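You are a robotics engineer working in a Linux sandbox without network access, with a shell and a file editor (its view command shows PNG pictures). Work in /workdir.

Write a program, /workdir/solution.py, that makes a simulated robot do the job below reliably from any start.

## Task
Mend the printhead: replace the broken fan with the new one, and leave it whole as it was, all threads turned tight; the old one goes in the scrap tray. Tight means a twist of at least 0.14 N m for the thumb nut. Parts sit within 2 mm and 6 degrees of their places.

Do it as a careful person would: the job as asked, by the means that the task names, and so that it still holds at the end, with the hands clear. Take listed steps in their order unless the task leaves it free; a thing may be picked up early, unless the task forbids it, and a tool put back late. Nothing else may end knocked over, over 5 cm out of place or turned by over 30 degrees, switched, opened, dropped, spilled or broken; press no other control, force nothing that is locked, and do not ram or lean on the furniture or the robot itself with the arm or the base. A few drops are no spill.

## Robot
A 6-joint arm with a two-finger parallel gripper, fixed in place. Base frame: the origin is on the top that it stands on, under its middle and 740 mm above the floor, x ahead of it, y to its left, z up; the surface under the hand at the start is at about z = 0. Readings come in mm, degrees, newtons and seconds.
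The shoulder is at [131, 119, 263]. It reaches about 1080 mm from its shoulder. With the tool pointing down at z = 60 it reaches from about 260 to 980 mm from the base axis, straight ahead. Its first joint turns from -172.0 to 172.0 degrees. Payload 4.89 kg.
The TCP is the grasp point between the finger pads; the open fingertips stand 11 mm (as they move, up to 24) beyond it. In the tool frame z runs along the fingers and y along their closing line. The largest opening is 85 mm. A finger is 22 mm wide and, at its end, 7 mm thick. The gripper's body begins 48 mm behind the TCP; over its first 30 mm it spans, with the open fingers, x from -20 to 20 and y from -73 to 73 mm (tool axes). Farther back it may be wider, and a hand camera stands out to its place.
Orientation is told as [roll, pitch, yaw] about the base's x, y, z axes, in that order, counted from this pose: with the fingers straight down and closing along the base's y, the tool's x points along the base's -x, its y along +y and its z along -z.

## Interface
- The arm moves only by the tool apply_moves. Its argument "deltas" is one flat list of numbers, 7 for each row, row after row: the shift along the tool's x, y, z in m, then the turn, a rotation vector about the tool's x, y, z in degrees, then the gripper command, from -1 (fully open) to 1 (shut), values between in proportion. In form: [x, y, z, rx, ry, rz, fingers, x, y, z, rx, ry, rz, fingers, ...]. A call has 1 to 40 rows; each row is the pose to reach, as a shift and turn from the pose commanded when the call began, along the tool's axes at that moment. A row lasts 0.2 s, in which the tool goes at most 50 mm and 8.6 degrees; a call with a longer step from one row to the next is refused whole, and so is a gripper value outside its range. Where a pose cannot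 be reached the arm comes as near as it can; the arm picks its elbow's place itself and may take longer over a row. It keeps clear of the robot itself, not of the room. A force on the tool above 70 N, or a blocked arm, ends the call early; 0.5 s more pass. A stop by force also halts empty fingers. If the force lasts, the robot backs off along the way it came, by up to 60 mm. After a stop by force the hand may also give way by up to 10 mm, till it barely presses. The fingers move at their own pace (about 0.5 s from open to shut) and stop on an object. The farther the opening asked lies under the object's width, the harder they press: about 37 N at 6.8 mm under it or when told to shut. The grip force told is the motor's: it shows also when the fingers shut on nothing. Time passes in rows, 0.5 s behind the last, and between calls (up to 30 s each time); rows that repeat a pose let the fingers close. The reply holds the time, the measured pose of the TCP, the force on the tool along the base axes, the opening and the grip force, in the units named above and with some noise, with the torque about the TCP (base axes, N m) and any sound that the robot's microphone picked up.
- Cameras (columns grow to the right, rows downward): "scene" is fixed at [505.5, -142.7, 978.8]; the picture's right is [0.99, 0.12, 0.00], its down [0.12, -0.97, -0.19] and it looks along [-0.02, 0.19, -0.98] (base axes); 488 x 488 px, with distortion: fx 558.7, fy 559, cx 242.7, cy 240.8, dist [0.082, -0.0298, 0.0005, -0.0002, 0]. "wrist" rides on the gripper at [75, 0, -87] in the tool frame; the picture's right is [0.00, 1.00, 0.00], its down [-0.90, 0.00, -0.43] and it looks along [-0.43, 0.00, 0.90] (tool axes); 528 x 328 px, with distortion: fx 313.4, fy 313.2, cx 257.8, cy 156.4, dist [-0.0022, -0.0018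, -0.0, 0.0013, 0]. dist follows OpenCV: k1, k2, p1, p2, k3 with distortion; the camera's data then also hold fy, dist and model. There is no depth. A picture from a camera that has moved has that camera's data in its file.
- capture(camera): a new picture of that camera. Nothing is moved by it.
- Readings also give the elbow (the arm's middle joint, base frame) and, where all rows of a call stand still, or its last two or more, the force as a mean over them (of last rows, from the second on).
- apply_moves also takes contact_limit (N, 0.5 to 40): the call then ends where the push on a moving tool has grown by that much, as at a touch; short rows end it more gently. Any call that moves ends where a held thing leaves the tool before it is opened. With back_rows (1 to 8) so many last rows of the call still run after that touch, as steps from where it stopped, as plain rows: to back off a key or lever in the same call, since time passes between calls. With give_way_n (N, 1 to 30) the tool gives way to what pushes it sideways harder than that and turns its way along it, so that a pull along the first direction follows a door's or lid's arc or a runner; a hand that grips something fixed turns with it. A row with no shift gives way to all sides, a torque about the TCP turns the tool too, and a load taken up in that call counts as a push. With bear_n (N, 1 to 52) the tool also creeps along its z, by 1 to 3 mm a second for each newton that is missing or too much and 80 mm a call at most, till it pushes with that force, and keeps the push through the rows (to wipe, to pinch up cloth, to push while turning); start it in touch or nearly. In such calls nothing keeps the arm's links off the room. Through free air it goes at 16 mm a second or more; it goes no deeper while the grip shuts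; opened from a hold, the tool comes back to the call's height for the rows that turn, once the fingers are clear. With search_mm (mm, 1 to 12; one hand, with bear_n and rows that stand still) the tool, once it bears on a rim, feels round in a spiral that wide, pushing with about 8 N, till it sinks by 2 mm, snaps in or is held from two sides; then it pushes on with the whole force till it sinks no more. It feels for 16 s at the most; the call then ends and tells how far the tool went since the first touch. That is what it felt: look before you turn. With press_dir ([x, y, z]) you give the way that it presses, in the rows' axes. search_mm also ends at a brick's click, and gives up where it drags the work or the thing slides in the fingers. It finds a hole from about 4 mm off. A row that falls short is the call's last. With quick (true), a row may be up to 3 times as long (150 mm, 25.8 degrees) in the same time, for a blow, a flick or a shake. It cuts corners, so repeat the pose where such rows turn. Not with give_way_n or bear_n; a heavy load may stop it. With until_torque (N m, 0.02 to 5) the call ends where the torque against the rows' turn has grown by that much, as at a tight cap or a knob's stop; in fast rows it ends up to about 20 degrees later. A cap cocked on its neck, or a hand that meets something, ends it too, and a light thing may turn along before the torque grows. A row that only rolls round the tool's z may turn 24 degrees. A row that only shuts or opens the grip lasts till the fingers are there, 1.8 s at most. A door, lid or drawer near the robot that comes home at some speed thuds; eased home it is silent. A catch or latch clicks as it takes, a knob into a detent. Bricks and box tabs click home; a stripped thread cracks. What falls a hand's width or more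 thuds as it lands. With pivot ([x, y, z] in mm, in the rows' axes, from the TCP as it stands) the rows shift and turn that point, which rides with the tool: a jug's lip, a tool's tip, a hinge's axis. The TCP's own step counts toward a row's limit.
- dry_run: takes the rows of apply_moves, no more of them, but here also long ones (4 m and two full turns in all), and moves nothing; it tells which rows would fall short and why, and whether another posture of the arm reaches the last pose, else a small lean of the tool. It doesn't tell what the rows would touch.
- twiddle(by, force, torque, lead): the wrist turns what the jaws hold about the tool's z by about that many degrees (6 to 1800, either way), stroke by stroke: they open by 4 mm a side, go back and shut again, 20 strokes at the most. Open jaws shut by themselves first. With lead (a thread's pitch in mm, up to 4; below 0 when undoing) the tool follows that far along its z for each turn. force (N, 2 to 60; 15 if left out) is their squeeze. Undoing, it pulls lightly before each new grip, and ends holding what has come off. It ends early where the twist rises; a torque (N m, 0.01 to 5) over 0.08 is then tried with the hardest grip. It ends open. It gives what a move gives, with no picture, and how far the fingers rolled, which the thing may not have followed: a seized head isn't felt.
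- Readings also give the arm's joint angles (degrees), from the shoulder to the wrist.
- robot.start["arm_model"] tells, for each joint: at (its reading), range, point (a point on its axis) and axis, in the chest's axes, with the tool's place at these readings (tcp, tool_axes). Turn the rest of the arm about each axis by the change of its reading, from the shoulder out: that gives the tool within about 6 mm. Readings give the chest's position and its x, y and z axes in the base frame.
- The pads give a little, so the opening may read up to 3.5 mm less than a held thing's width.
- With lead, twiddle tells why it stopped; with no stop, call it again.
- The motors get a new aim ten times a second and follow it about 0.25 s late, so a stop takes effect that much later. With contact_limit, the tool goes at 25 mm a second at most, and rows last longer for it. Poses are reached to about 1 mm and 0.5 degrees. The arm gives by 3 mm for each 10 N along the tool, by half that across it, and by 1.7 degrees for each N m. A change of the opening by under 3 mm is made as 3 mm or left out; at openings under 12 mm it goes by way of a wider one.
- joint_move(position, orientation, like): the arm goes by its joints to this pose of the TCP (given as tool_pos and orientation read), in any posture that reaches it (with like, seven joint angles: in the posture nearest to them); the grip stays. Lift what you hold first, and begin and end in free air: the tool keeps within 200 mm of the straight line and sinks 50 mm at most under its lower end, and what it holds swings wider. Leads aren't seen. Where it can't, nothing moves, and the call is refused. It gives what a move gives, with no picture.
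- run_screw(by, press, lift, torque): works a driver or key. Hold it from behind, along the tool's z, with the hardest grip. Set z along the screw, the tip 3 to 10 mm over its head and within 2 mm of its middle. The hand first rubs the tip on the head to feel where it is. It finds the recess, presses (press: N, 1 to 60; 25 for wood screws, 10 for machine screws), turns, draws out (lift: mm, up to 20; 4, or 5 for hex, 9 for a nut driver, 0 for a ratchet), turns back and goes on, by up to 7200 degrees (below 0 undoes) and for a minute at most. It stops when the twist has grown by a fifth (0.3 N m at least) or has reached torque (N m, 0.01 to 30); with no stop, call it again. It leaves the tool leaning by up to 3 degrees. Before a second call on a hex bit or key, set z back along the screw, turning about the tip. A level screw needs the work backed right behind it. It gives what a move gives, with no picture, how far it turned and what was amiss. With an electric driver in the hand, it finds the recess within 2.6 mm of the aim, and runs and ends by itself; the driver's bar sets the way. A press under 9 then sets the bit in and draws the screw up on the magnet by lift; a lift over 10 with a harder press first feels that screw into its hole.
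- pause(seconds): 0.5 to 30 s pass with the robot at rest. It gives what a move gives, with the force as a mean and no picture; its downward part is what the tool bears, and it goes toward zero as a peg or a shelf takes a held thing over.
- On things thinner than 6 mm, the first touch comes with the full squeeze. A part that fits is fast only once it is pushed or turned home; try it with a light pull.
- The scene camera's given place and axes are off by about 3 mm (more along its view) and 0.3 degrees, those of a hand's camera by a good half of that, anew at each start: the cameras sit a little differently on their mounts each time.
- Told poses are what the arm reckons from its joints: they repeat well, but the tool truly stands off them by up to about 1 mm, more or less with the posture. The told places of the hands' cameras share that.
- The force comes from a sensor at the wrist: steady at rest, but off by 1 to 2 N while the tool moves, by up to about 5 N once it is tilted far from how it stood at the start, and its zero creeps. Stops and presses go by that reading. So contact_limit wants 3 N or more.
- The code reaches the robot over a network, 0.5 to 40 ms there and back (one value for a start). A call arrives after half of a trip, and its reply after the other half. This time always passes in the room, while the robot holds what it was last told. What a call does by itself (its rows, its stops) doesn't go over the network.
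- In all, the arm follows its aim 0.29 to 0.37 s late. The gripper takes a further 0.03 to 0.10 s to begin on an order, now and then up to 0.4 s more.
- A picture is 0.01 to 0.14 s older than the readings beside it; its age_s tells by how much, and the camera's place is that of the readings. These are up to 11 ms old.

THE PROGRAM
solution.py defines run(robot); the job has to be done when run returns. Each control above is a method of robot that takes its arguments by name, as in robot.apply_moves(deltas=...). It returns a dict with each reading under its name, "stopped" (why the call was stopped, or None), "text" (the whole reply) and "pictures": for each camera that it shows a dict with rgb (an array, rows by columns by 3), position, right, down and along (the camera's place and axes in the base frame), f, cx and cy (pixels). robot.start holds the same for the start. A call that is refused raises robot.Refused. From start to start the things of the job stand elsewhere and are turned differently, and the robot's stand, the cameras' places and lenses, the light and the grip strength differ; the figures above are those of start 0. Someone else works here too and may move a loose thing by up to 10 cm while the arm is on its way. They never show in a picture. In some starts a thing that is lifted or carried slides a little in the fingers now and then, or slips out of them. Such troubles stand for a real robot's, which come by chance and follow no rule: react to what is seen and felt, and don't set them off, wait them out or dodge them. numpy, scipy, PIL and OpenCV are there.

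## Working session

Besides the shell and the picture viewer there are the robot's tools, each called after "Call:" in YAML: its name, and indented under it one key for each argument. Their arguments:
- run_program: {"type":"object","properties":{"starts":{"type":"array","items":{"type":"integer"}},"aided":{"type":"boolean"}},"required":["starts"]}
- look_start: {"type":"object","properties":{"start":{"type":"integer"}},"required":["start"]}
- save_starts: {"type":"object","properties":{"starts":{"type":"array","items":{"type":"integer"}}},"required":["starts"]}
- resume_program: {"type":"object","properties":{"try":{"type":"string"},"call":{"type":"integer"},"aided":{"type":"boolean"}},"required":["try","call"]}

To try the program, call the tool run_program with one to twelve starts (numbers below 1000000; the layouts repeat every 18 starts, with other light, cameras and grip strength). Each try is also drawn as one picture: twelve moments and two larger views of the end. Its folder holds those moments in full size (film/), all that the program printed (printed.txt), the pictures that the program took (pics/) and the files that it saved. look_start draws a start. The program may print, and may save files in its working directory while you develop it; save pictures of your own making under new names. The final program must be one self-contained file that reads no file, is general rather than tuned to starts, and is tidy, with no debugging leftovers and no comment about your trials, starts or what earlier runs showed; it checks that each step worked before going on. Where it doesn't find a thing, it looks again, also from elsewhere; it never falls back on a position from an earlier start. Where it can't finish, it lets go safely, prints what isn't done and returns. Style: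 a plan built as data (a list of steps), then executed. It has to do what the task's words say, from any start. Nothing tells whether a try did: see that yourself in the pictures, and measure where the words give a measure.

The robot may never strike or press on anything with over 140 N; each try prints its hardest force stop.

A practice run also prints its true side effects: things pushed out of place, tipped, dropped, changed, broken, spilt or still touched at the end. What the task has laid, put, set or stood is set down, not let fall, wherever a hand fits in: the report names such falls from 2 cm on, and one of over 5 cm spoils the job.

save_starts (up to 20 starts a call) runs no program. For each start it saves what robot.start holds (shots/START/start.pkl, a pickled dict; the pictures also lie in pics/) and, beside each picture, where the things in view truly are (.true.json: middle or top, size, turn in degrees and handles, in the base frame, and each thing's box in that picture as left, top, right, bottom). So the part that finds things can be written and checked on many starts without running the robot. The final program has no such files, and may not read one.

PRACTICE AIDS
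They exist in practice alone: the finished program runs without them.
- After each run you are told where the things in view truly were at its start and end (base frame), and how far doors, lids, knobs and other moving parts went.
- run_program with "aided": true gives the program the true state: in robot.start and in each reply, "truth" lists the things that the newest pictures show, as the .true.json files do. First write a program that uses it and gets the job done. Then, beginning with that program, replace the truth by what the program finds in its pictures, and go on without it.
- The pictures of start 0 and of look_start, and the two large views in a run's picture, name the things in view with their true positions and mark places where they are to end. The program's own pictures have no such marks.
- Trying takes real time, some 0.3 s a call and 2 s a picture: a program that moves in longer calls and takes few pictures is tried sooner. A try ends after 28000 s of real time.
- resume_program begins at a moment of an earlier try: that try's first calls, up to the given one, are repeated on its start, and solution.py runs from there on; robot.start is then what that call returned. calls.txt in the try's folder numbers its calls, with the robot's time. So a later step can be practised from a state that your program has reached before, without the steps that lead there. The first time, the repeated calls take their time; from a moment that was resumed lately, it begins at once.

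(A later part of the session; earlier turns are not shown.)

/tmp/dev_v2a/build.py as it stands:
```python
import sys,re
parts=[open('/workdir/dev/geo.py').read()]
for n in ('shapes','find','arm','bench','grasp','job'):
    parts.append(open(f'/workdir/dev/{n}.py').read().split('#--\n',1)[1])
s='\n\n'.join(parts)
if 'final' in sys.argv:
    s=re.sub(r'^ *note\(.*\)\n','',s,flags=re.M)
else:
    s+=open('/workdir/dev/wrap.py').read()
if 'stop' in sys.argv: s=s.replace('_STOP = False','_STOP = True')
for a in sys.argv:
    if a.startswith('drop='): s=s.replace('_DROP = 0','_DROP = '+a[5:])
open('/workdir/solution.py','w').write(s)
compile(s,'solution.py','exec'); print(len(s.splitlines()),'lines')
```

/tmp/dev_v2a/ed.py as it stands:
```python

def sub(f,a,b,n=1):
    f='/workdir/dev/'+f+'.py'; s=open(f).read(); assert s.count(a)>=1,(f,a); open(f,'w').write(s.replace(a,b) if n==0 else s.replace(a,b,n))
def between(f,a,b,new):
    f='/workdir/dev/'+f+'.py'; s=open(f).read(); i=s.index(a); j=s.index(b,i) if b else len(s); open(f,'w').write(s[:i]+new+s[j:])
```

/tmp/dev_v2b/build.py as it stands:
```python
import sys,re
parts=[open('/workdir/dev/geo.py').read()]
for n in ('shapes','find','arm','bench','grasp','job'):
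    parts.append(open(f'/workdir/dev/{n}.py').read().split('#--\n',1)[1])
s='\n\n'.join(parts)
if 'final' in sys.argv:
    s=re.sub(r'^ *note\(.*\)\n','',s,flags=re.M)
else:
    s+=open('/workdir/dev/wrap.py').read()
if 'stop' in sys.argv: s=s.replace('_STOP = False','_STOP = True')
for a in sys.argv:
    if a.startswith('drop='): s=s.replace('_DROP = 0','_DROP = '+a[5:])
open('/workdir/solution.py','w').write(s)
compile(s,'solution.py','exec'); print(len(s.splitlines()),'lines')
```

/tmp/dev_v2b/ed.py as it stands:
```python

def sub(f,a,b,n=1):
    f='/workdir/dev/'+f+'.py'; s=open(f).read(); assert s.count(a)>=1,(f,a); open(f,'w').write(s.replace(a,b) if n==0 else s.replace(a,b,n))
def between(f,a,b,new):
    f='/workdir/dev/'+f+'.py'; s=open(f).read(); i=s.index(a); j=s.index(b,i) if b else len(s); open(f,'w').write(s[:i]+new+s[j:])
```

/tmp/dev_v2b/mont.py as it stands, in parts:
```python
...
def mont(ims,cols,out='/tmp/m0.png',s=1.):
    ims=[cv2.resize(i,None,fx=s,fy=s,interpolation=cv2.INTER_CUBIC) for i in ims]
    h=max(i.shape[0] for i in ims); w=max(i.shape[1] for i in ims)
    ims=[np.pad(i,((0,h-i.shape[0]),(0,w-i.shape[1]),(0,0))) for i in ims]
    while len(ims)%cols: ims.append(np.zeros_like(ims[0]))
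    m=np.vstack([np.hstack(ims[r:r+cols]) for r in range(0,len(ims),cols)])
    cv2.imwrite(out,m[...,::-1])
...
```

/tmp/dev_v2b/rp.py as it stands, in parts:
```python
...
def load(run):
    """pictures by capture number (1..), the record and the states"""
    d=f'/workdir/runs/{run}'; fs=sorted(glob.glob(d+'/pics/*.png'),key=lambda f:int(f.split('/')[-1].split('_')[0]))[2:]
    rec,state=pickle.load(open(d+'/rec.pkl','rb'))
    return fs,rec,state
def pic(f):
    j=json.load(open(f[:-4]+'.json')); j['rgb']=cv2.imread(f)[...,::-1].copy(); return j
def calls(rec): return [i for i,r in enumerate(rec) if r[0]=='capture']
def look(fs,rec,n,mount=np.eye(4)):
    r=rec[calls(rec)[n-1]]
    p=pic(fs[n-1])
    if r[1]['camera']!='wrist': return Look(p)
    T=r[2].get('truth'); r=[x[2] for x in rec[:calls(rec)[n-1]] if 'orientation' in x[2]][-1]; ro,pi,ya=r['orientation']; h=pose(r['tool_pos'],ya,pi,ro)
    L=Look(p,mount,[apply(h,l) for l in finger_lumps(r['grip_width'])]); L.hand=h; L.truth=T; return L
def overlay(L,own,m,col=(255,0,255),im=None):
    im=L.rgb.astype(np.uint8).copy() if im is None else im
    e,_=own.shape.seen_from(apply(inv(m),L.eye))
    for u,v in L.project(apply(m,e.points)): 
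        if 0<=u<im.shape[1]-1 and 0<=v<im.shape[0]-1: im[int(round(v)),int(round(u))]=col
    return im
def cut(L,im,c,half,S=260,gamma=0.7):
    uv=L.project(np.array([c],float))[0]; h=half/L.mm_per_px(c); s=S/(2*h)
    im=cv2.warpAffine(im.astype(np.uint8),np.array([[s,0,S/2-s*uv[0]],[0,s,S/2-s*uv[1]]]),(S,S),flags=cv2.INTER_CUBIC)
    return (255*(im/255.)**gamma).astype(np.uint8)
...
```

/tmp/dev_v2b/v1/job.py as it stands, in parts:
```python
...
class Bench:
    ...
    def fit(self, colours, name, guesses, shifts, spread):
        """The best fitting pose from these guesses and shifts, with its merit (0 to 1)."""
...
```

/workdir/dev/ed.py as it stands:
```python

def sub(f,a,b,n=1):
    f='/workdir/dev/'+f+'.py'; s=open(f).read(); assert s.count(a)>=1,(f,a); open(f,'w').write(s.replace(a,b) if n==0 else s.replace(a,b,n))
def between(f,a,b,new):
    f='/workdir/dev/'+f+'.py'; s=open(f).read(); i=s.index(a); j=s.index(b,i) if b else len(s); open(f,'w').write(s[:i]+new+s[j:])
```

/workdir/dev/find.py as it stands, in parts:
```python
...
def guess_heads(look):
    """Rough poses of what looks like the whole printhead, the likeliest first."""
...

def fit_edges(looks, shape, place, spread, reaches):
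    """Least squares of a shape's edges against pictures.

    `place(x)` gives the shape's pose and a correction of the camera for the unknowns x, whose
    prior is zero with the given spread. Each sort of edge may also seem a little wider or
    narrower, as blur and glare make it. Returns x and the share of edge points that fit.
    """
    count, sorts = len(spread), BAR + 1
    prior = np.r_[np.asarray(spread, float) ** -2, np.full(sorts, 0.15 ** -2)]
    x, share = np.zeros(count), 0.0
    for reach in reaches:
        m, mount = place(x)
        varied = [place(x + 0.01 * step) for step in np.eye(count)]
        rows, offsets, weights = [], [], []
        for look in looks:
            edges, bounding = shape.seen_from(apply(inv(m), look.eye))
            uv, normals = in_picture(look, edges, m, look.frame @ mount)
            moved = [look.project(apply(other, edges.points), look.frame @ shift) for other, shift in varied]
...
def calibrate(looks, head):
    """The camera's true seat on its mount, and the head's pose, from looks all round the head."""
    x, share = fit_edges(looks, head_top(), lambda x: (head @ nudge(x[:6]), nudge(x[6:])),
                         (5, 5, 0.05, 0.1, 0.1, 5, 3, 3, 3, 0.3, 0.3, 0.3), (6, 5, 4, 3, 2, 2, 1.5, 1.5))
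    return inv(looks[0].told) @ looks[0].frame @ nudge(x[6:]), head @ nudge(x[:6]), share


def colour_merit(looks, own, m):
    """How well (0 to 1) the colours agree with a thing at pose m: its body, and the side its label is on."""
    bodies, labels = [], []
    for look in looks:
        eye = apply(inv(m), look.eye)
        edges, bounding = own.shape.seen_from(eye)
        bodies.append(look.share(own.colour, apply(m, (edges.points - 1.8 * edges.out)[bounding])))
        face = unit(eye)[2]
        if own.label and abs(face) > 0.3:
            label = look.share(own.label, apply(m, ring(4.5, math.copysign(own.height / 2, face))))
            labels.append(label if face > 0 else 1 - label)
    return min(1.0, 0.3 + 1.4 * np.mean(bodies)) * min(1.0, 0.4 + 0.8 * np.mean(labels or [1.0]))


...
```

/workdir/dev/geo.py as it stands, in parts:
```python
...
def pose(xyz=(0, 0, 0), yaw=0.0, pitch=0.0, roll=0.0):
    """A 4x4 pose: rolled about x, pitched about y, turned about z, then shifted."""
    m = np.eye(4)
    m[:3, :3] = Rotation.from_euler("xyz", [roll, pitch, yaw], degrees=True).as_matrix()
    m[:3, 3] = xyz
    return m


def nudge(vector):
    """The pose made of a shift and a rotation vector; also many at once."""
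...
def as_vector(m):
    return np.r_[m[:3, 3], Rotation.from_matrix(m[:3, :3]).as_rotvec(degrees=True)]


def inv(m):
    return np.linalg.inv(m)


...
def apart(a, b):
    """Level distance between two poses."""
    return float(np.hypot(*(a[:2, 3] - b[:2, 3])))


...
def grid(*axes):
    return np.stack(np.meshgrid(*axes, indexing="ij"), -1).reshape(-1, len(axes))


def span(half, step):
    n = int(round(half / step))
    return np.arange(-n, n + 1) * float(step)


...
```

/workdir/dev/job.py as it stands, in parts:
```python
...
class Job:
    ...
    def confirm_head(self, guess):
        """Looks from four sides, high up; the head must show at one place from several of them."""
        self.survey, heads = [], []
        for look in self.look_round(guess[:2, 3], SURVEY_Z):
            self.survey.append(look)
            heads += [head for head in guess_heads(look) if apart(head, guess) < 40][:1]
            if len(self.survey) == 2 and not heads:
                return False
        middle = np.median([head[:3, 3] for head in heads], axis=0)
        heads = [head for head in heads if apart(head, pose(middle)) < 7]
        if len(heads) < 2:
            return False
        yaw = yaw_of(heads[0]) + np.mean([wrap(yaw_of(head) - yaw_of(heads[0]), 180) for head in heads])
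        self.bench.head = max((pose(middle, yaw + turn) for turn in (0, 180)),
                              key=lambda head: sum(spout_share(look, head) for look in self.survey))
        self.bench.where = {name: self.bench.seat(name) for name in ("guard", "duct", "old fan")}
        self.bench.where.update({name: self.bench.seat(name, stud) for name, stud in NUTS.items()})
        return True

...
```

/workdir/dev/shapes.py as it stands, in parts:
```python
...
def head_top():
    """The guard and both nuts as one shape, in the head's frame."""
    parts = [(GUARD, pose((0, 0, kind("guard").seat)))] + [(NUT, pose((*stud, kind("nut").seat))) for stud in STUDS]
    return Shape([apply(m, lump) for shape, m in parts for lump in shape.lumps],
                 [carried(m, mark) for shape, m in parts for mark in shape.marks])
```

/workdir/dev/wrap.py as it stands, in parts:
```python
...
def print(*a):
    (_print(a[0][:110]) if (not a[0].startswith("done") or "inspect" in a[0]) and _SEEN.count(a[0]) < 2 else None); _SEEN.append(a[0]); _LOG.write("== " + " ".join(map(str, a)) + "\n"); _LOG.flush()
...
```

Call:
run_program:
  starts: [36,37,38,39,40,41,42,43,44,45,46,47]

```text
start 36: the program ran to its end; ended at 964 s after 385 calls; force stops 0; side effects: none; picture: runs/023_start36/film.png
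truly, at the start (base frame, mm): new fan middle [582.0, 179.0, 8.0], turned -107.0 degrees; fan duct middle [470.0, 130.0, 68.0], turned 0.0 degrees; fan guard middle [460.0, 130.0, 79.0], turned 0.0 degrees; thumb nut middle [480.0, 150.0, 91.0], turned 0.0 degrees; thumb nut middle [440.0, 110.0, 91.0], turned 0.0 degrees; broken fan middle [460.0, 130.0, 54.0], turned 0.0 degrees; scrap tray top [644.0, 32.0, 4.0], turned 138.0 degrees; leaflet middle [384.0, 369.0, 133.0], turned 9.0 degrees; scrap tray middle [644.0, 32.0, 15.0], turned 138.0 degrees
truly, at the end (base frame, mm): new fan middle [460.0, 130.0, 53.0], turned -90.0 degrees; fan duct middle [470.0, 130.0, 68.0], turned 0.0 degrees; fan guard middle [460.0, 130.0, 79.0], turned 0.0 degrees; thumb nut middle [480.0, 150.0, 91.0], turned 18.0 degrees; thumb nut middle [440.0, 110.0, 91.0], turned 40.0 degrees; broken fan middle [644.0, 32.0, 12.0], turned -42.0 degrees; scrap tray top [644.0, 32.0, 4.0], turned 138.0 degrees; leaflet middle [384.0, 369.0, 133.0], turned 9.0 degrees; scrap tray middle [644.0, 32.0, 15.0], turned 138.0 degrees
done: inspect the printhead

start 37: the program ran to its end; ended at 969 s after 376 calls; force stops 0; side effects: none; picture: runs/023_start37/film.png
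truly, at the start (base frame, mm): new fan middle [373.0, 279.0, 8.0], turned -33.0 degrees; fan duct middle [420.0, 130.0, 68.0], turned 0.0 degrees; fan guard middle [410.0, 130.0, 79.0], turned 0.0 degrees; thumb nut middle [430.0, 150.0, 91.0], turned 0.0 degrees; thumb nut middle [390.0, 110.0, 91.0], turned 0.0 degrees; broken fan middle [410.0, 130.0, 54.0], turned 0.0 degrees; scrap tray top [632.0, 158.0, 4.0], turned 70.0 degrees; leaflet middle [482.0, 446.0, 133.0], turned 5.0 degrees; scrap tray middle [632.0, 158.0, 15.0], turned 70.0 degrees
truly, at the end (base frame, mm): new fan middle [410.0, 130.0, 53.0], turned 180.0 degrees; fan duct middle [419.0, 130.0, 68.0], turned 0.0 degrees; fan guard middle [410.0, 130.0, 79.0], turned 0.0 degrees; thumb nut middle [430.0, 150.0, 91.0], turned 18.0 degrees; thumb nut middle [390.0, 110.0, 91.0], turned 48.0 degrees; broken fan middle [632.0, 159.0, 12.0], turned 69.0 degrees; scrap tray top [632.0, 158.0, 4.0], turned 70.0 degrees; scrap tray middle [632.0, 158.0, 15.0], turned 70.0 degrees; leaflet middle [482.0, 446.0, 133.0], turned 5.0 degrees
done: inspect the printhead

start 38: the program ran to its end; ended at 1017 s after 524 calls; force stops 0; side effects: none; picture: runs/023_start38/film.png
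truly, at the start (base frame, mm): new fan middle [64.0, -517.0, 8.0], turned -40.0 degrees; fan duct middle [180.0, -470.0, 68.0], turned -90.0 degrees; fan guard middle [180.0, -460.0, 79.0], turned -90.0 degrees; thumb nut middle [200.0, -480.0, 91.0], turned -90.0 degrees; thumb nut middle [160.0, -440.0, 91.0], turned -90.0 degrees; broken fan middle [180.0, -460.0, 54.0], turned -90.0 degrees; scrap tray top [166.0, -688.0, 4.0], turned -6.0 degrees; leaflet middle [413.0, -479.0, 133.0], turned -99.0 degrees; thing middle [474.0, -20.0, 83.0], turned 90.0 degrees
truly, at the end (base frame, mm): new fan middle [180.0, -460.0, 53.0], turned 0.0 degrees; fan duct middle [180.0, -470.0, 68.0], turned -90.0 degrees; fan guard middle [180.0, -460.0, 79.0], turned -90.0 degrees; thumb nut middle [200.0, -480.0, 91.0], turned -71.0 degrees; thumb nut middle [160.0, -440.0, 91.0], turned -44.0 degrees; broken fan middle [165.0, -687.0, 12.0], turned -7.0 degrees; scrap tray top [166.0, -688.0, 4.0], turned -6.0 degrees; leaflet middle [413.0, -479.0, 133.0], turned -99.0 degrees; scrap tray middle [166.0, -688.0, 15.0], turned -6.0 degrees
done: inspect the printhead

start 39: the program ran to its end; ended at 979 s after 355 calls; force stops 0; side effects: none; picture: runs/023_start39/film.png
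truly, at the start (base frame, mm): new fan middle [303.0, 674.0, 8.0], turned -111.0 degrees; fan duct middle [180.0, 781.0, 68.0], turned -90.0 degrees; fan guard middle [180.0, 790.0, 79.0], turned -90.0 degrees; thumb nut middle [200.0, 770.0, 91.0], turned -90.0 degrees; thumb nut middle [160.0, 810.0, 91.0], turned -90.0 degrees; broken fan middle [180.0, 790.0, 54.0], turned -90.0 degrees; scrap tray top [108.0, 581.0, 4.0], turned 18.0 degrees; scrap tray middle [108.0, 581.0, 15.0], turned 18.0 degrees
truly, at the end (base frame, mm): new fan middle [180.0, 790.0, 53.0], turned -90.0 degrees; fan duct middle [180.0, 781.0, 68.0], turned -90.0 degrees; fan guard middle [180.0, 790.0, 79.0], turned -90.0 degrees; thumb nut middle [200.0, 770.0, 91.0], turned -53.0 degrees; thumb nut middle [160.0, 810.0, 91.0], turned -54.0 degrees; broken fan middle [108.0, 581.0, 12.0], turned -72.0 degrees; scrap tray top [108.0, 581.0, 4.0], turned 18.0 degrees; scrap tray middle [108.0, 581.0, 15.0], turned 18.0 degrees; leaflet middle [501.0, 842.0, 133.0], turned -80.0 degrees
done: inspect the printhead

start 40: the program ran to its end; ended at 1172 s after 554 calls; force stops 0; side effects: none; picture: runs/023_start40/film.png
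truly, at the start (base frame, mm): new fan middle [641.0, 157.0, 8.0], turned -104.0 degrees; fan duct middle [520.0, 80.0, 68.0], turned 0.0 degrees; fan guard middle [510.0, 80.0, 79.0], turned 0.0 degrees; thumb nut middle [530.0, 100.0, 91.0], turned 0.0 degrees; thumb nut middle [490.0, 60.0, 91.0], turned 0.0 degrees; broken fan middle [510.0, 80.0, 54.0], turned 0.0 degrees; scrap tray top [722.0, 31.0, 4.0], turned 171.0 degrees; leaflet middle [500.0, 333.0, 133.0], turned -1.0 degrees
truly, at the end (base frame, mm): new fan middle [510.0, 80.0, 53.0], turned -90.0 degrees; fan duct middle [520.0, 80.0, 68.0], turned 0.0 degrees; fan guard middle [510.0, 80.0, 79.0], turned 0.0 degrees; thumb nut middle [530.0, 100.0, 91.0], turned 71.0 degrees; thumb nut middle [490.0, 60.0, 91.0], turned 33.0 degrees; broken fan middle [723.0, 30.0, 12.0], turned -9.0 degrees; scrap tray top [722.0, 31.0, 4.0], turned 171.0 degrees; leaflet middle [500.0, 333.0, 133.0], turned -1.0 degrees; scrap tray middle [722.0, 31.0, 15.0], turned 171.0 degrees
fit the duct: the part slipped out of the fingers
tighten the first nut: the part slipped out of the fingers
done: inspect the printhead

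start 41: the program ran to its end; ended at 1038 s after 480 calls; force stops 0; side effects: none; picture: runs/023_start41/film.png
truly, at the start (base frame, mm): new fan middle [165.0, -540.0, 8.0], turned -83.0 degrees; fan duct middle [180.0, -419.0, 68.0], turned -90.0 degrees; fan guard middle [180.0, -410.0, 79.0], turned -90.0 degrees; thumb nut middle [200.0, -430.0, 91.0], turned -90.0 degrees; thumb nut middle [160.0, -390.0, 91.0], turned -90.0 degrees; broken fan middle [180.0, -410.0, 54.0], turned -90.0 degrees; scrap tray top [185.0, -670.0, 4.0], turned -90.0 degrees
truly, at the end (base frame, mm): new fan middle [180.0, -410.0, 53.0], turned -90.0 degrees; fan duct middle [180.0, -419.0, 68.0], turned -90.0 degrees; fan guard middle [180.0, -410.0, 79.0], turned -90.0 degrees; thumb nut middle [200.0, -430.0, 91.0], turned -37.0 degrees; thumb nut middle [160.0, -390.0, 91.0], turned -75.0 degrees; broken fan middle [185.0, -671.0, 12.0], turned -90.0 degrees; scrap tray top [185.0, -670.0, 4.0], turned -90.0 degrees; leaflet middle [479.0, -449.0, 133.0], turned -84.0 degrees; scrap tray middle [185.0, -670.0, 15.0], turned -90.0 degrees
undo the first nut: the part slipped out of the fingers
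done: inspect the printhead

start 42: the program ran to its end; ended at 998 s after 363 calls; force stops 0; side effects: none; picture: runs/023_start42/film.png
truly, at the start (base frame, mm): new fan middle [467.0, -314.0, 8.0], turned 53.0 degrees; fan duct middle [353.0, -311.0, 68.0], turned -45.0 degrees; fan guard middle [346.0, -304.0, 79.0], turned -45.0 degrees; thumb nut middle [375.0, -304.0, 91.0], turned -45.0 degrees; thumb nut middle [318.0, -304.0, 91.0], turned -45.0 degrees; broken fan middle [346.0, -304.0, 54.0], turned -45.0 degrees; scrap tray top [433.0, -455.0, 4.0], turned 69.0 degrees
truly, at the end (base frame, mm): new fan middle [347.0, -304.0, 53.0], turned 45.0 degrees; fan duct middle [353.0, -311.0, 68.0], turned -45.0 degrees; fan guard middle [347.0, -304.0, 79.0], turned -45.0 degrees; thumb nut middle [375.0, -304.0, 91.0], turned 86.0 degrees; thumb nut middle [318.0, -304.0, 91.0], turned -29.0 degrees; broken fan middle [433.0, -455.0, 12.0], turned -111.0 degrees; scrap tray top [433.0, -455.0, 4.0], turned 69.0 degrees; scrap tray middle [433.0, -455.0, 15.0], turned 69.0 degrees; leaflet middle [603.0, -144.0, 133.0], turned -37.0 degrees
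done: inspect the printhead

start 43: the program ran to its end; ended at 322 s after 361 calls; force stops 0; side effects: none; picture: runs/023_start43/film.png
truly, at the start (base frame, mm): new fan middle [546.0, -333.0, 8.0], turned 45.0 degrees; fan duct middle [495.0, -240.0, 68.0], turned -45.0 degrees; fan guard middle [488.0, -233.0, 79.0], turned -45.0 degrees; thumb nut middle [516.0, -233.0, 91.0], turned -45.0 degrees; thumb nut middle [460.0, -233.0, 91.0], turned -45.0 degrees; broken fan middle [488.0, -233.0, 54.0], turned -45.0 degrees; scrap tray top [675.0, -414.0, 4.0], turned -45.0 degrees; leaflet middle [714.0, -145.0, 133.0], turned -49.0 degrees; scrap tray middle [675.0, -414.0, 15.0], turned -45.0 degrees
truly, at the end (base frame, mm): new fan middle [546.0, -333.0, 8.0], turned 45.0 degrees; fan duct middle [495.0, -240.0, 68.0], turned -45.0 degrees; fan guard middle [488.0, -233.0, 79.0], turned -45.0 degrees; thumb nut middle [516.0, -233.0, 91.0], turned -45.0 degrees; thumb nut middle [460.0, -233.0, 91.0], turned -45.0 degrees; broken fan middle [488.0, -233.0, 54.0], turned -45.0 degrees; scrap tray top [675.0, -414.0, 4.0], turned -45.0 degrees; leaflet middle [714.0, -145.0, 133.0], turned -49.0 degrees; scrap tray middle [675.0, -414.0, 15.0], turned -45.0 degrees
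measure the printhead: the printhead's edges do not fit the pictures
measure the printhead: the printhead's edges do not fit the pictures
Not done: measure the printhead; find the scrap tray; find the new fan; note what else stands on the bench; un

start 44: the program ran to its end; ended at 1003 s after 391 calls; force stops 0; side effects: none; picture: runs/023_start44/film.png
truly, at the start (base frame, mm): new fan middle [634.0, 139.0, 8.0], turned -128.0 degrees; fan duct middle [520.0, 80.0, 68.0], turned 0.0 degrees; fan guard middle [510.0, 80.0, 79.0], turned 0.0 degrees; thumb nut middle [530.0, 100.0, 91.0], turned 0.0 degrees; thumb nut middle [490.0, 60.0, 91.0], turned 0.0 degrees; broken fan middle [510.0, 80.0, 54.0], turned 0.0 degrees; scrap tray top [770.0, 85.0, 4.0], turned 0.0 degrees
truly, at the end (base frame, mm): new fan middle [510.0, 80.0, 53.0], turned -90.0 degrees; fan duct middle [520.0, 80.0, 68.0], turned 0.0 degrees; fan guard middle [510.0, 80.0, 79.0], turned 0.0 degrees; thumb nut middle [530.0, 100.0, 91.0], turned 45.0 degrees; thumb nut middle [490.0, 60.0, 91.0], turned 37.0 degrees; broken fan middle [770.0, 85.0, 12.0], turned 0.0 degrees; scrap tray top [770.0, 85.0, 4.0], turned 0.0 degrees; leaflet middle [600.0, 383.0, 133.0], turned 5.0 degrees; scrap tray middle [770.0, 85.0, 15.0], turned 0.0 degrees
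tighten the first nut: the nut 1 is not where it was
done: inspect the printhead

start 45: the program ran to its end; ended at 995 s after 409 calls; force stops 0; side effects: none; picture: runs/023_start45/film.png
truly, at the start (base frame, mm): new fan middle [547.0, -369.0, 8.0], turned -9.0 degrees; fan duct middle [424.0, -311.0, 68.0], turned -45.0 degrees; fan guard middle [417.0, -304.0, 79.0], turned -45.0 degrees; thumb nut middle [445.0, -304.0, 91.0], turned -45.0 degrees; thumb nut middle [389.0, -304.0, 91.0], turned -45.0 degrees; broken fan middle [417.0, -304.0, 54.0], turned -45.0 degrees; scrap tray top [605.0, -484.0, 4.0], turned -45.0 degrees
truly, at the end (base frame, mm): new fan middle [417.0, -304.0, 53.0], turned -45.0 degrees; fan duct middle [424.0, -311.0, 68.0], turned -45.0 degrees; fan guard middle [417.0, -304.0, 79.0], turned -45.0 degrees; thumb nut middle [445.0, -304.0, 91.0], turned -35.0 degrees; thumb nut middle [389.0, -304.0, 91.0], turned -6.0 degrees; broken fan middle [605.0, -484.0, 12.0], turned -45.0 degrees; scrap tray top [605.0, -484.0, 4.0], turned -45.0 degrees; leaflet middle [586.0, -76.0, 133.0], turned -40.0 degrees; scrap tray middle [605.0, -484.0, 15.0], turned -45.0 degrees
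done: inspect the printhead

start 46: the program ran to its end; ended at 968 s after 345 calls; force stops 0; side effects: none; picture: runs/023_start46/film.png
truly, at the start (base frame, mm): new fan middle [197.0, 811.0, 8.0], turned 66.0 degrees; fan duct middle [180.0, 680.0, 68.0], turned -90.0 degrees; fan guard middle [180.0, 690.0, 79.0], turned -90.0 degrees; thumb nut middle [200.0, 670.0, 91.0], turned -90.0 degrees; thumb nut middle [160.0, 710.0, 91.0], turned -90.0 degrees; broken fan middle [180.0, 690.0, 54.0], turned -90.0 degrees; scrap tray top [185.0, 430.0, 4.0], turned -90.0 degrees; leaflet middle [496.0, 594.0, 133.0], turned -82.0 degrees; thing middle [505.0, 230.0, 83.0], turned 90.0 degrees; scrap tray middle [185.0, 430.0, 15.0], turned -90.0 degrees
truly, at the end (base frame, mm): new fan middle [180.0, 690.0, 53.0], turned 90.0 degrees; fan duct middle [180.0, 680.0, 68.0], turned -90.0 degrees; fan guard middle [180.0, 690.0, 79.0], turned -90.0 degrees; thumb nut middle [200.0, 670.0, 91.0], turned -82.0 degrees; thumb nut middle [160.0, 710.0, 91.0], turned 48.0 degrees; broken fan middle [185.0, 430.0, 12.0], turned -90.0 degrees; scrap tray top [185.0, 430.0, 4.0], turned -90.0 degrees; scrap tray middle [185.0, 430.0, 15.0], turned -90.0 degrees; leaflet middle [496.0, 594.0, 133.0], turned -82.0 degrees
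done: inspect the printhead

start 47: the program ran to its end; ended at 1029 s after 469 calls; force stops 0; side effects: none; picture: runs/023_start47/film.png
truly, at the start (base frame, mm): new fan middle [312.0, -306.0, 8.0], turned 84.0 degrees; fan duct middle [424.0, -240.0, 68.0], turned -45.0 degrees; fan guard middle [417.0, -233.0, 79.0], turned -45.0 degrees; thumb nut middle [445.0, -233.0, 91.0], turned -45.0 degrees; thumb nut middle [389.0, -233.0, 91.0], turned -45.0 degrees; broken fan middle [417.0, -233.0, 54.0], turned -45.0 degrees; scrap tray top [557.0, -392.0, 4.0], turned -99.0 degrees; leaflet middle [624.0, 21.0, 133.0], turned -52.0 degrees; scrap tray middle [557.0, -392.0, 15.0], turned -99.0 degrees
truly, at the end (base frame, mm): new fan middle [417.0, -234.0, 53.0], turned 135.0 degrees; fan duct middle [424.0, -240.0, 68.0], turned -45.0 degrees; fan guard middle [418.0, -233.0, 79.0], turned -45.0 degrees; thumb nut middle [445.0, -233.0, 91.0], turned -30.0 degrees; thumb nut middle [389.0, -233.0, 91.0], turned 40.0 degrees; broken fan middle [557.0, -392.0, 12.0], turned -99.0 degrees; scrap tray top [557.0, -392.0, 4.0], turned -99.0 degrees; scrap tray middle [557.0, -392.0, 15.0], turned -99.0 degrees; leaflet middle [624.0, 21.0, 133.0], turned -52.0 degrees
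tighten the second nut: the nut 2 is not where it was
done: inspect the printhead
```

```bash
cd /workdir; grep -v -E "^[0-9]+ (apply|dry)" runs/023_start43/trace.txt | head -24 | cut -c1-150; grep -h "# calibrate" runs/02[1-3]*/trace.txt | awk '{print $NF}' | tr '\n' ' '; cd dev; cat > a.py <<'E'
from rp import *
fs,rec,st=load('023_start43'); s=st['measure the printhead']
print(as_vector(s['head']))
n0=sum(1 for c in calls(rec) if c<s['call'])
ims=[]
for n in range(n0+1,n0+5):
    L=look(fs,rec,n); ims+=[cut(L,L.rgb,(488,-233,85),50,300,1)]
for n in range(n0-3,n0+1):
    L=look(fs,rec,n); ims+=[cut(L,L.rgb,(488,-233,85),70,300,1)]
mont(ims,4,s=1)
E
python3 a.py
```

```text
1 capture scene pic 1
5 capture wrist pic 2
9 capture wrist pic 3
13 capture wrist pic 4
17 capture wrist pic 5
== done: find the printhead
   # spot [ 407.61 -302.14   23.8 ] 1.76
== done: feel the bench's height
44 capture wrist pic 6
48 capture wrist pic 7
52 capture wrist pic 8
56 capture wrist pic 9
   # calibrate [ 0.4   1.21  1.6  -0.16 -0.1  -0.06] [ 487.29 -232.78    0.      0.01    0.01  -45.02] 0.31
== measure the printhead: the printhead's edges do not fit the pictures
60 capture wrist pic 10
64 capture wrist pic 11
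68 capture wrist pic 12
72 capture wrist pic 13
   # calibrate [-0.21  1.8   2.14  0.09  0.07  0.05] [ 487.45 -232.86    0.      0.01   -0.01  -45.14] 0.31
== measure the printhead: the printhead's edges do not fit the pictures
76 capture wrist pic 14
80 capture wrist pic 15
84 capture wrist pic 16
88 capture wrist pic 17
0.90 0.86 0.90 0.84 0.91 0.91 0.92 0.85 0.93 0.88 0.89 0.88 0.91 0.88 0.89 0.91 0.88 0.92 0.87 0.90 0.91 0.89 0.31 0.31 0.31 0.31 0.31 0.31 0.31 0.31 0.32 0.30 0.29 0.30 0.30 0.29 0.32 0.32 0.30 0.30 0.30 0.29 0.88 0.90 0.89 0.89 [ 487.61 -232.14    0.      0.      0.    -44.98]
```

View /tmp/m0.png

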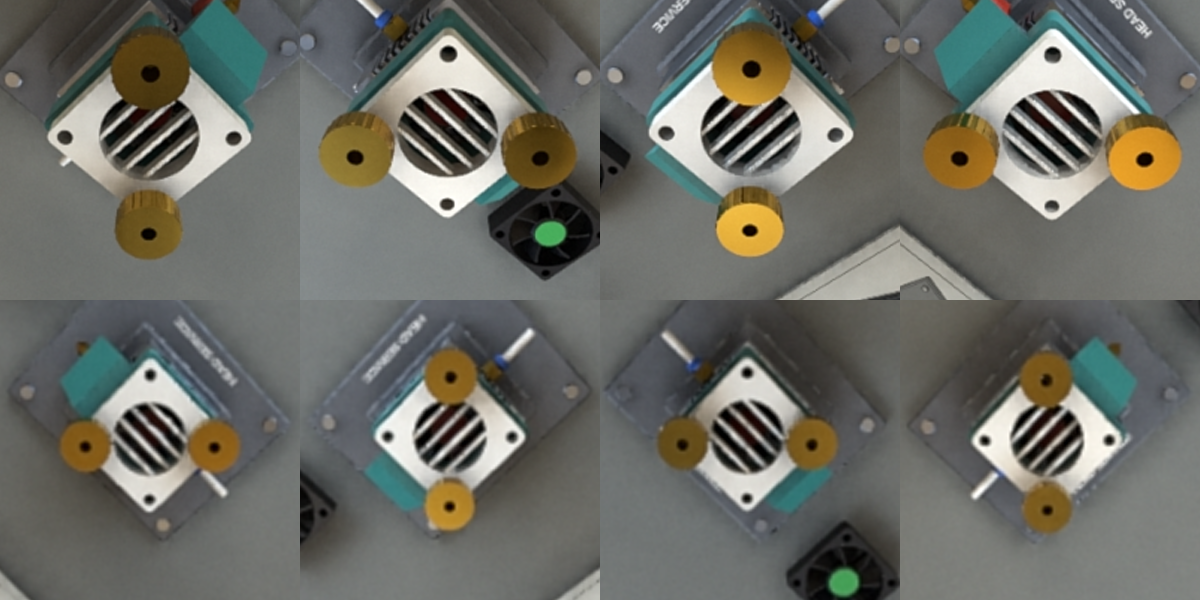

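```bash
cd /workdir/dev; cat > a.py <<'E'
from rp import *
fs,rec,st=load('023_start43'); s=st['measure the printhead']
Ls=[look(fs,rec,n) for n in range(6,10)]
j=pic(fs[5]); print({k:v for k,v in j.items() if k!='rgb'})
mount,head,share=calibrate(Ls,s['head']); print(as_vector(mount),as_vector(head),share)
class O: shape=head_top()
ims=[cut(L,overlay(L,O,s['head']),(488,-233,85),45,300,1) for L in Ls]
Ls2=[look(fs,rec,n,mount) for n in range(6,10)]
ims+=[cut(L,overlay(L,O,head),(488,-233,85),45,300,1) for L in Ls2]
mont(ims,4,s=1)
E
python3 a.py; grep -E "apply" ../runs/023_start43/trace.txt | sed -n 8,14p | cut -c1-200
```

```text
{'position': [563.6, -231.7, 220.9], 'right': [0.005, -1.0, -0.0054], 'down': [-0.9027, -0.0068, 0.4304], 'along': [-0.4304, 0.0027, -0.9026], 'f': 313.4, 'cx': 257.8, 'cy': 156.4, 'fy': 313.2, 'dist': [-0.0022, -0.0018, -0.0, 0.0013, 0], 'model': 'radial', 'age_s': 0.096}
[ 0.4   1.21  1.6  -0.16 -0.1  -0.06] [ 487.29 -232.78    0.      0.01    0.01  -45.02] 0.3100171387195587
38 apply [22, 4] t27.1 [407.9, -303.4, 23.8] [0.2, 0.3, 179.9] F[-0.5, 0.3, 1.1] Tz0.02 w30.0 f0.1 j7 122.1  stopped in row 14: the force on the tool changed by as much as was asked; t
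39 apply [1] t27.9 [407.8, -303.1, 33.5] [0.3, 0.4, 179.9] F[-0.3, 0.0, 0.0] Tz0.0 w30.0 f0.0 j7 122.1  
40 apply [2] t29.4 [407.7, -303.1, 33.5] [0.3, 0.4, 179.9] F[-0.4, 0.0, 0.0] Tz0.0 w85.2 f0.0 j7 122.1  
43 apply [13] t32.6 [488.1, -232.1, 134.9] [-0.2, 0.0, -179.6] F[-0.3, -0.2, -0.1] Tz0.01 w85.2 f0.1 j7 135.1  
47 apply [17] t36.8 [488.0, -232.1, 134.6] [-0.2, 0.0, -89.6] F[-0.4, -0.4, 0.6] Tz0.01 w85.2 f0.0 j7 45.2  
51 apply [17] t40.9 [488.1, -232.0, 135.4] [-0.1, 0.0, 0.7] F[-0.2, 0.1, 0.3] Tz0.0 w85.2 f0.0 j7 -45.1  
55 apply [17] t45.0 [487.6, -231.9, 135.2] [0.0, -0.1, 90.4] F[-0.4, 0.2, 0.4] Tz0.01 w85.2 f0.1 j7 -134.9  
```

View /tmp/m0.png

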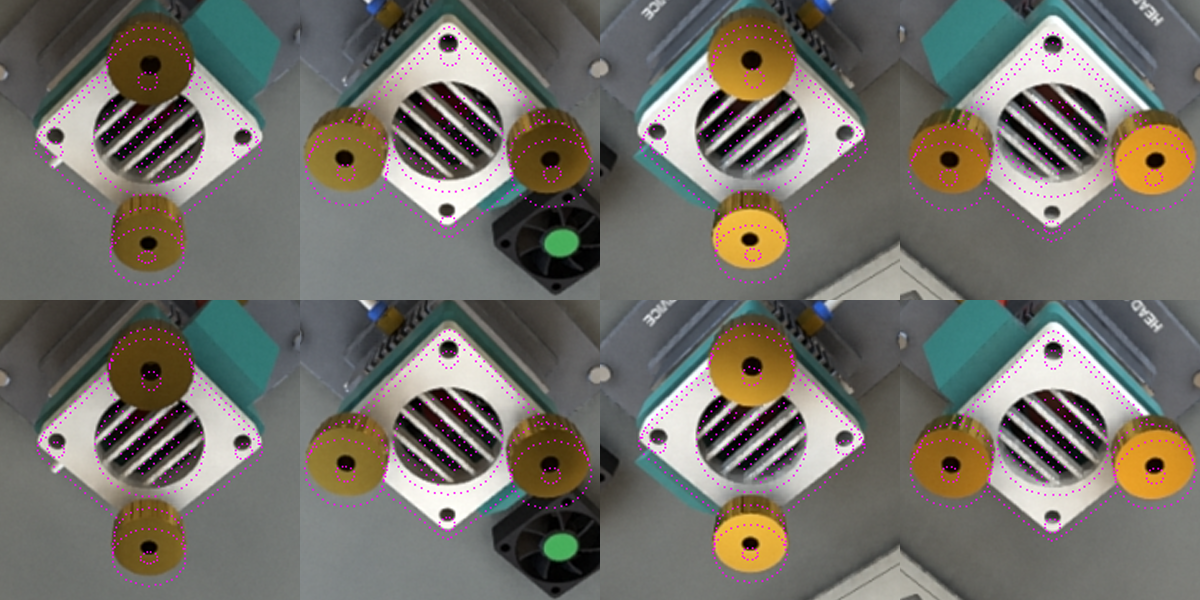

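```bash
cd /workdir/dev; cat > p1.py <<'E'
from ed import *
sub('find','def fit_edges(looks, shape, place, spread, reaches):','def fit_edges(looks, shape, place, spread, reaches, start=0.0):')
sub('find','x, share = np.zeros(count), 0.0','x, share = np.zeros(count) + start, 0.0')
between('find','    x, share = fit_edges(looks, head_top()','def colour_merit','''    shape, fits = head_top(), []
    for shift in sorted(grid(span(9, 3), span(9, 3), span(6, 6)), key=np.linalg.norm):
        fits.append(fit_edges(looks, shape, lambda x: (head @ nudge(x[:6]), nudge(x[6:])),
                              (5, 5, 0.05, 0.1, 0.1, 5, 3, 3, 3, 0.3, 0.3, 0.3), (6, 5, 4, 3, 2, 2, 1.5, 1.5),
                              np.r_[np.zeros(6), shift, np.zeros(3)]))
        if fits[-1][1] > 0.78:
            break
    x, share = max(fits, key=lambda fit: fit[1])
    return inv(looks[0].told) @ looks[0].frame @ nudge(x[6:]), head @ nudge(x[:6]), share


''')
E
python3 p1.py; cat > a.py <<'E'
from rp import *
import os,time
from multiprocessing import Pool
def one(d):
    try: fs,rec,st=load(os.path.basename(d)); s=st['measure the printhead']
    except Exception: return None
    true=list(st.values())[-1]['head']; mt=list(st.values())[-1]['mount']
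    n0=sum(1 for c in calls(rec) if c<s['call'])
    G=[guess_heads(look(fs,rec,n)) for n in range(1,n0+1)]
    false=[(n+1,k,round(apart(h,true))) for n,g in enumerate(G) for k,h in enumerate(g) if apart(h,true)>20]
    errs=[round(apart(g[0],true),1) if g else None for g in G[-4:]]
    rng=np.random.default_rng(hash(d)%1000); off=nudge(np.r_[rng.uniform(-7,7,2),rng.uniform(-8,8),rng.normal(size=3)*0.3])
    t=time.time(); m,h,share=calibrate([look(fs,rec,n,mt@off) for n in range(n0+1,n0+5)],s['head']@pose((*rng.uniform(-2,2,2),0),rng.uniform(-2,2)))
    return f"{d[-11:]} m{as_vector(mt)[:3]} errs{errs} false{false} | d{as_vector(inv(mt)@m)[:3]} h{apart(h,true):.2f} s{share:.2f} t{time.time()-t:.0f}"
ds=sorted(glob.glob('/workdir/runs/02[1-3]_*')+glob.glob('/workdir/runs/016_*'))
np.set_printoptions(precision=1)
with Pool(6) as p:
    for r in p.map(one,ds): r and print(r)
E
OMP_NUM_THREADS=1 OPENBLAS_NUM_THREADS=1 python3 a.py
```

```text
016_start11 m[-0.4 -0.1  5. ] errs[1.1, 1.6, 2.3, 1.7] false[] | d[-0.8 -0.   0. ] h0.02 s0.88 t1
016_start12 m[ 0.6  0.8 -2. ] errs[0.8, 1.5, 2.4, 1.9] false[] | d[ 0.4  0.1 -0. ] h0.01 s0.88 t1
016_start13 m[ 2.2 -0.5  3.1] errs[3.0, 3.6, 4.1, 3.3] false[] | d[ 0.2 -0.1  0. ] h0.01 s0.90 t2
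016_start14 m[0.1 2.2 1.4] errs[2.6, 2.1, 2.5, 2.6] false[] | d[-0.4  0.1 -0. ] h0.01 s0.88 t8
016_start15 m[ 1.   0.1 -0.8] errs[1.3, 1.3, 1.6, 1.1] false[] | d[ 0.2  0.1 -0. ] h0.01 s0.90 t8
016_start16 m[-0.9  0.3 -0.6] errs[1.7, 1.8, 1.5, 1.2] false[] | d[-0.2  0.  -0. ] h0.01 s0.91 t7
016_start17 m[-0.3  1.2 -4.6] errs[0.6, 1.4, 0.8, 0.5] false[] | d[-1.   0.1 -0. ] h0.03 s0.89 t18
/016_start2 m[-0.2 -1.  -0.8] errs[1.3, 1.7, 1.4, 1.0] false[] | d[ 0.7  0.1 -0. ] h0.01 s0.92 t1
/016_start4 m[-0.5 -0.7 -2. ] errs[1.4, 1.7, 1.1, 0.9] false[] | d[-0. -0.  0.] h0.01 s0.89 t2
/016_start5 m[ 0.4 -0.5  2.6] errs[1.4, 1.0, 1.4, 1.2] false[] | d[-0.4  0.   0. ] h0.01 s0.88 t4
021_start19 m[-1.4  0.6  0.4] errs[0.6, 2.1, 1.7, 1.1] false[] | d[-0.5 -0.1  0. ] h0.01 s0.90 t3
021_start21 m[-1.3 -0.5 -1.4] errs[2.2, 1.8, 0.8, 1.0] false[] | d[ 0.9 -0.1  0. ] h0.01 s0.86 t3
021_start22 m[-0.7  0.3 -3.9] errs[0.2, 0.3, 0.3, 0.5] false[] | d[-0.1 -0.1  0. ] h0.01 s0.90 t1
021_start24 m[-2.8  0.1 -0.1] errs[1.2, 2.4, 2.4, 1.7] false[] | d[0.4 1.6 1. ] h1.35 s0.48 t49
021_start26 m[-0.3 -0.4 -0.1] errs[0.8, 0.2, 1.2, 1.0] false[] | d[-0.7  0.   0. ] h0.01 s0.91 t4
021_start28 m[ 2.1  1.6 -1.3] errs[2.2, 2.8, 3.1, 2.8] false[] | d[-0.1 -0.1  0. ] h0.01 s0.91 t1
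022_start18 m[-0.8  2.4 -3.2] errs[2.4, 2.8, 2.9, 2.1] false[] | d[ 0.4  0.  -0. ] h0.01 s0.92 t2
022_start27 m[ 0.2  0.9 -0.3] errs[1.8, 0.7, 1.2, 1.8] false[] | d[ 0.2  0.1 -0. ] h0.00 s0.85 t2
022_start28 m[ 2.3  1.4 -1.3] errs[2.3, 2.9, 3.0, 2.3] false[] | d[-0.4  0.  -0. ] h0.00 s0.93 t20
022_start30 m[ 1.1 -2.4  4.2] errs[1.8, 2.2, 2.5, 1.7] false[] | d[ 0.3  0.2 -0. ] h0.00 s0.87 t3
022_start31 m[-0.7  2.6 -0.6] errs[2.3, 2.1, 2.5, 2.8] false[] | d[ 0.1 -0.1  0. ] h0.01 s0.89 t2
022_start32 m[-0.6  0.7  1.3] errs[1.4, 0.8, 2.0, 2.1] false[] | d[-0.3  0.1 -0. ] h0.02 s0.87 t6
022_start33 m[2.8 1.2 1.7] errs[2.7, 3.4, 3.8, 3.1] false[] | d[ 0.1 -0.   0. ] h0.01 s0.91 t1
022_start34 m[-1.5 -0.4  0.4] errs[1.5, 2.0, 1.3, 0.8] false[] | d[ 0.4 -0.  -0. ] h0.01 s0.88 t1
022_start35 m[1.8 2.9 2.2] errs[4.9, 4.2, 5.5, 5.8] false[] | d[-0.   0.2 -0. ] h0.01 s0.89 t1
023_start36 m[ 0.2 -0.1  0.6] errs[1.3, 1.0, 1.0, 1.8] false[] | d[ 0.2 -0.1  0. ] h0.00 s0.91 t6
023_start37 m[ 1.2  1.5 -1.6] errs[2.6, 2.2, 2.1, 2.8] false[] | d[-0.6 -0.2  0. ] h0.00 s0.88 t1
023_start38 m[ 0.4 -0.1  2.2] errs[1.1, 0.9, 0.8, 0.9] false[] | d[-0.3 -0.   0. ] h0.01 s0.91 t12
023_start39 m[ 0.8  2.  -0.4] errs[2.3, 2.3, 3.3, 3.3] false[] | d[-0. -0. -0.] h0.00 s0.87 t3
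023_start40 m[-0.1  1.3  1.3] errs[1.3, 1.5, 1.0, 1.1] false[] | d[0.6 0.  0. ] h0.02 s0.89 t3
023_start41 m[-0.7 -0.1  2. ] errs[0.4, 0.9, 0.9, 0.4] false[] | d[-0.4  0.1 -0. ] h0.00 s0.91 t4
023_start42 m[-1.3 -1.  -1.6] errs[2.8, 2.6, 2.7, 2.7] false[] | d[-1.1  0.1 -0. ] h0.03 s0.89 t1
023_start43 m[0. 0. 0.] errs[5.3, 5.0, 4.9, 4.7] false[] | d[-0.2  4.1 -0. ] h0.62 s0.94 t16
023_start44 m[-2.3 -1.1  1.9] errs[2.6, 3.1, 2.5, 2.5] false[] | d[0.6 0.  0. ] h0.01 s0.88 t0
023_start45 m[-1.1  0.9  0.1] errs[1.8, 2.9, 3.2, 2.4] false[] | d[-0.1 -0.1  0. ] h0.01 s0.90 t1
023_start46 m[0.7 1.7 1.1] errs[2.7, 2.8, 3.0, 3.1] false[] | d[ 0.3 -0.  -0. ] h0.02 s0.89 t2
023_start47 m[-0.5 -1.4  1.3] errs[1.1, 1.9, 1.1, 0.8] false[] | d[-0.1 -0.2  0. ] h0.01 s0.89 t8
```

```bash
cd /workdir; sed -i 's/apart(head, pose(middle)) < 7\]/apart(head, pose(middle)) < 11]/' dev/job.py; python3 dev/build.py
```

```text
1845 lines
```

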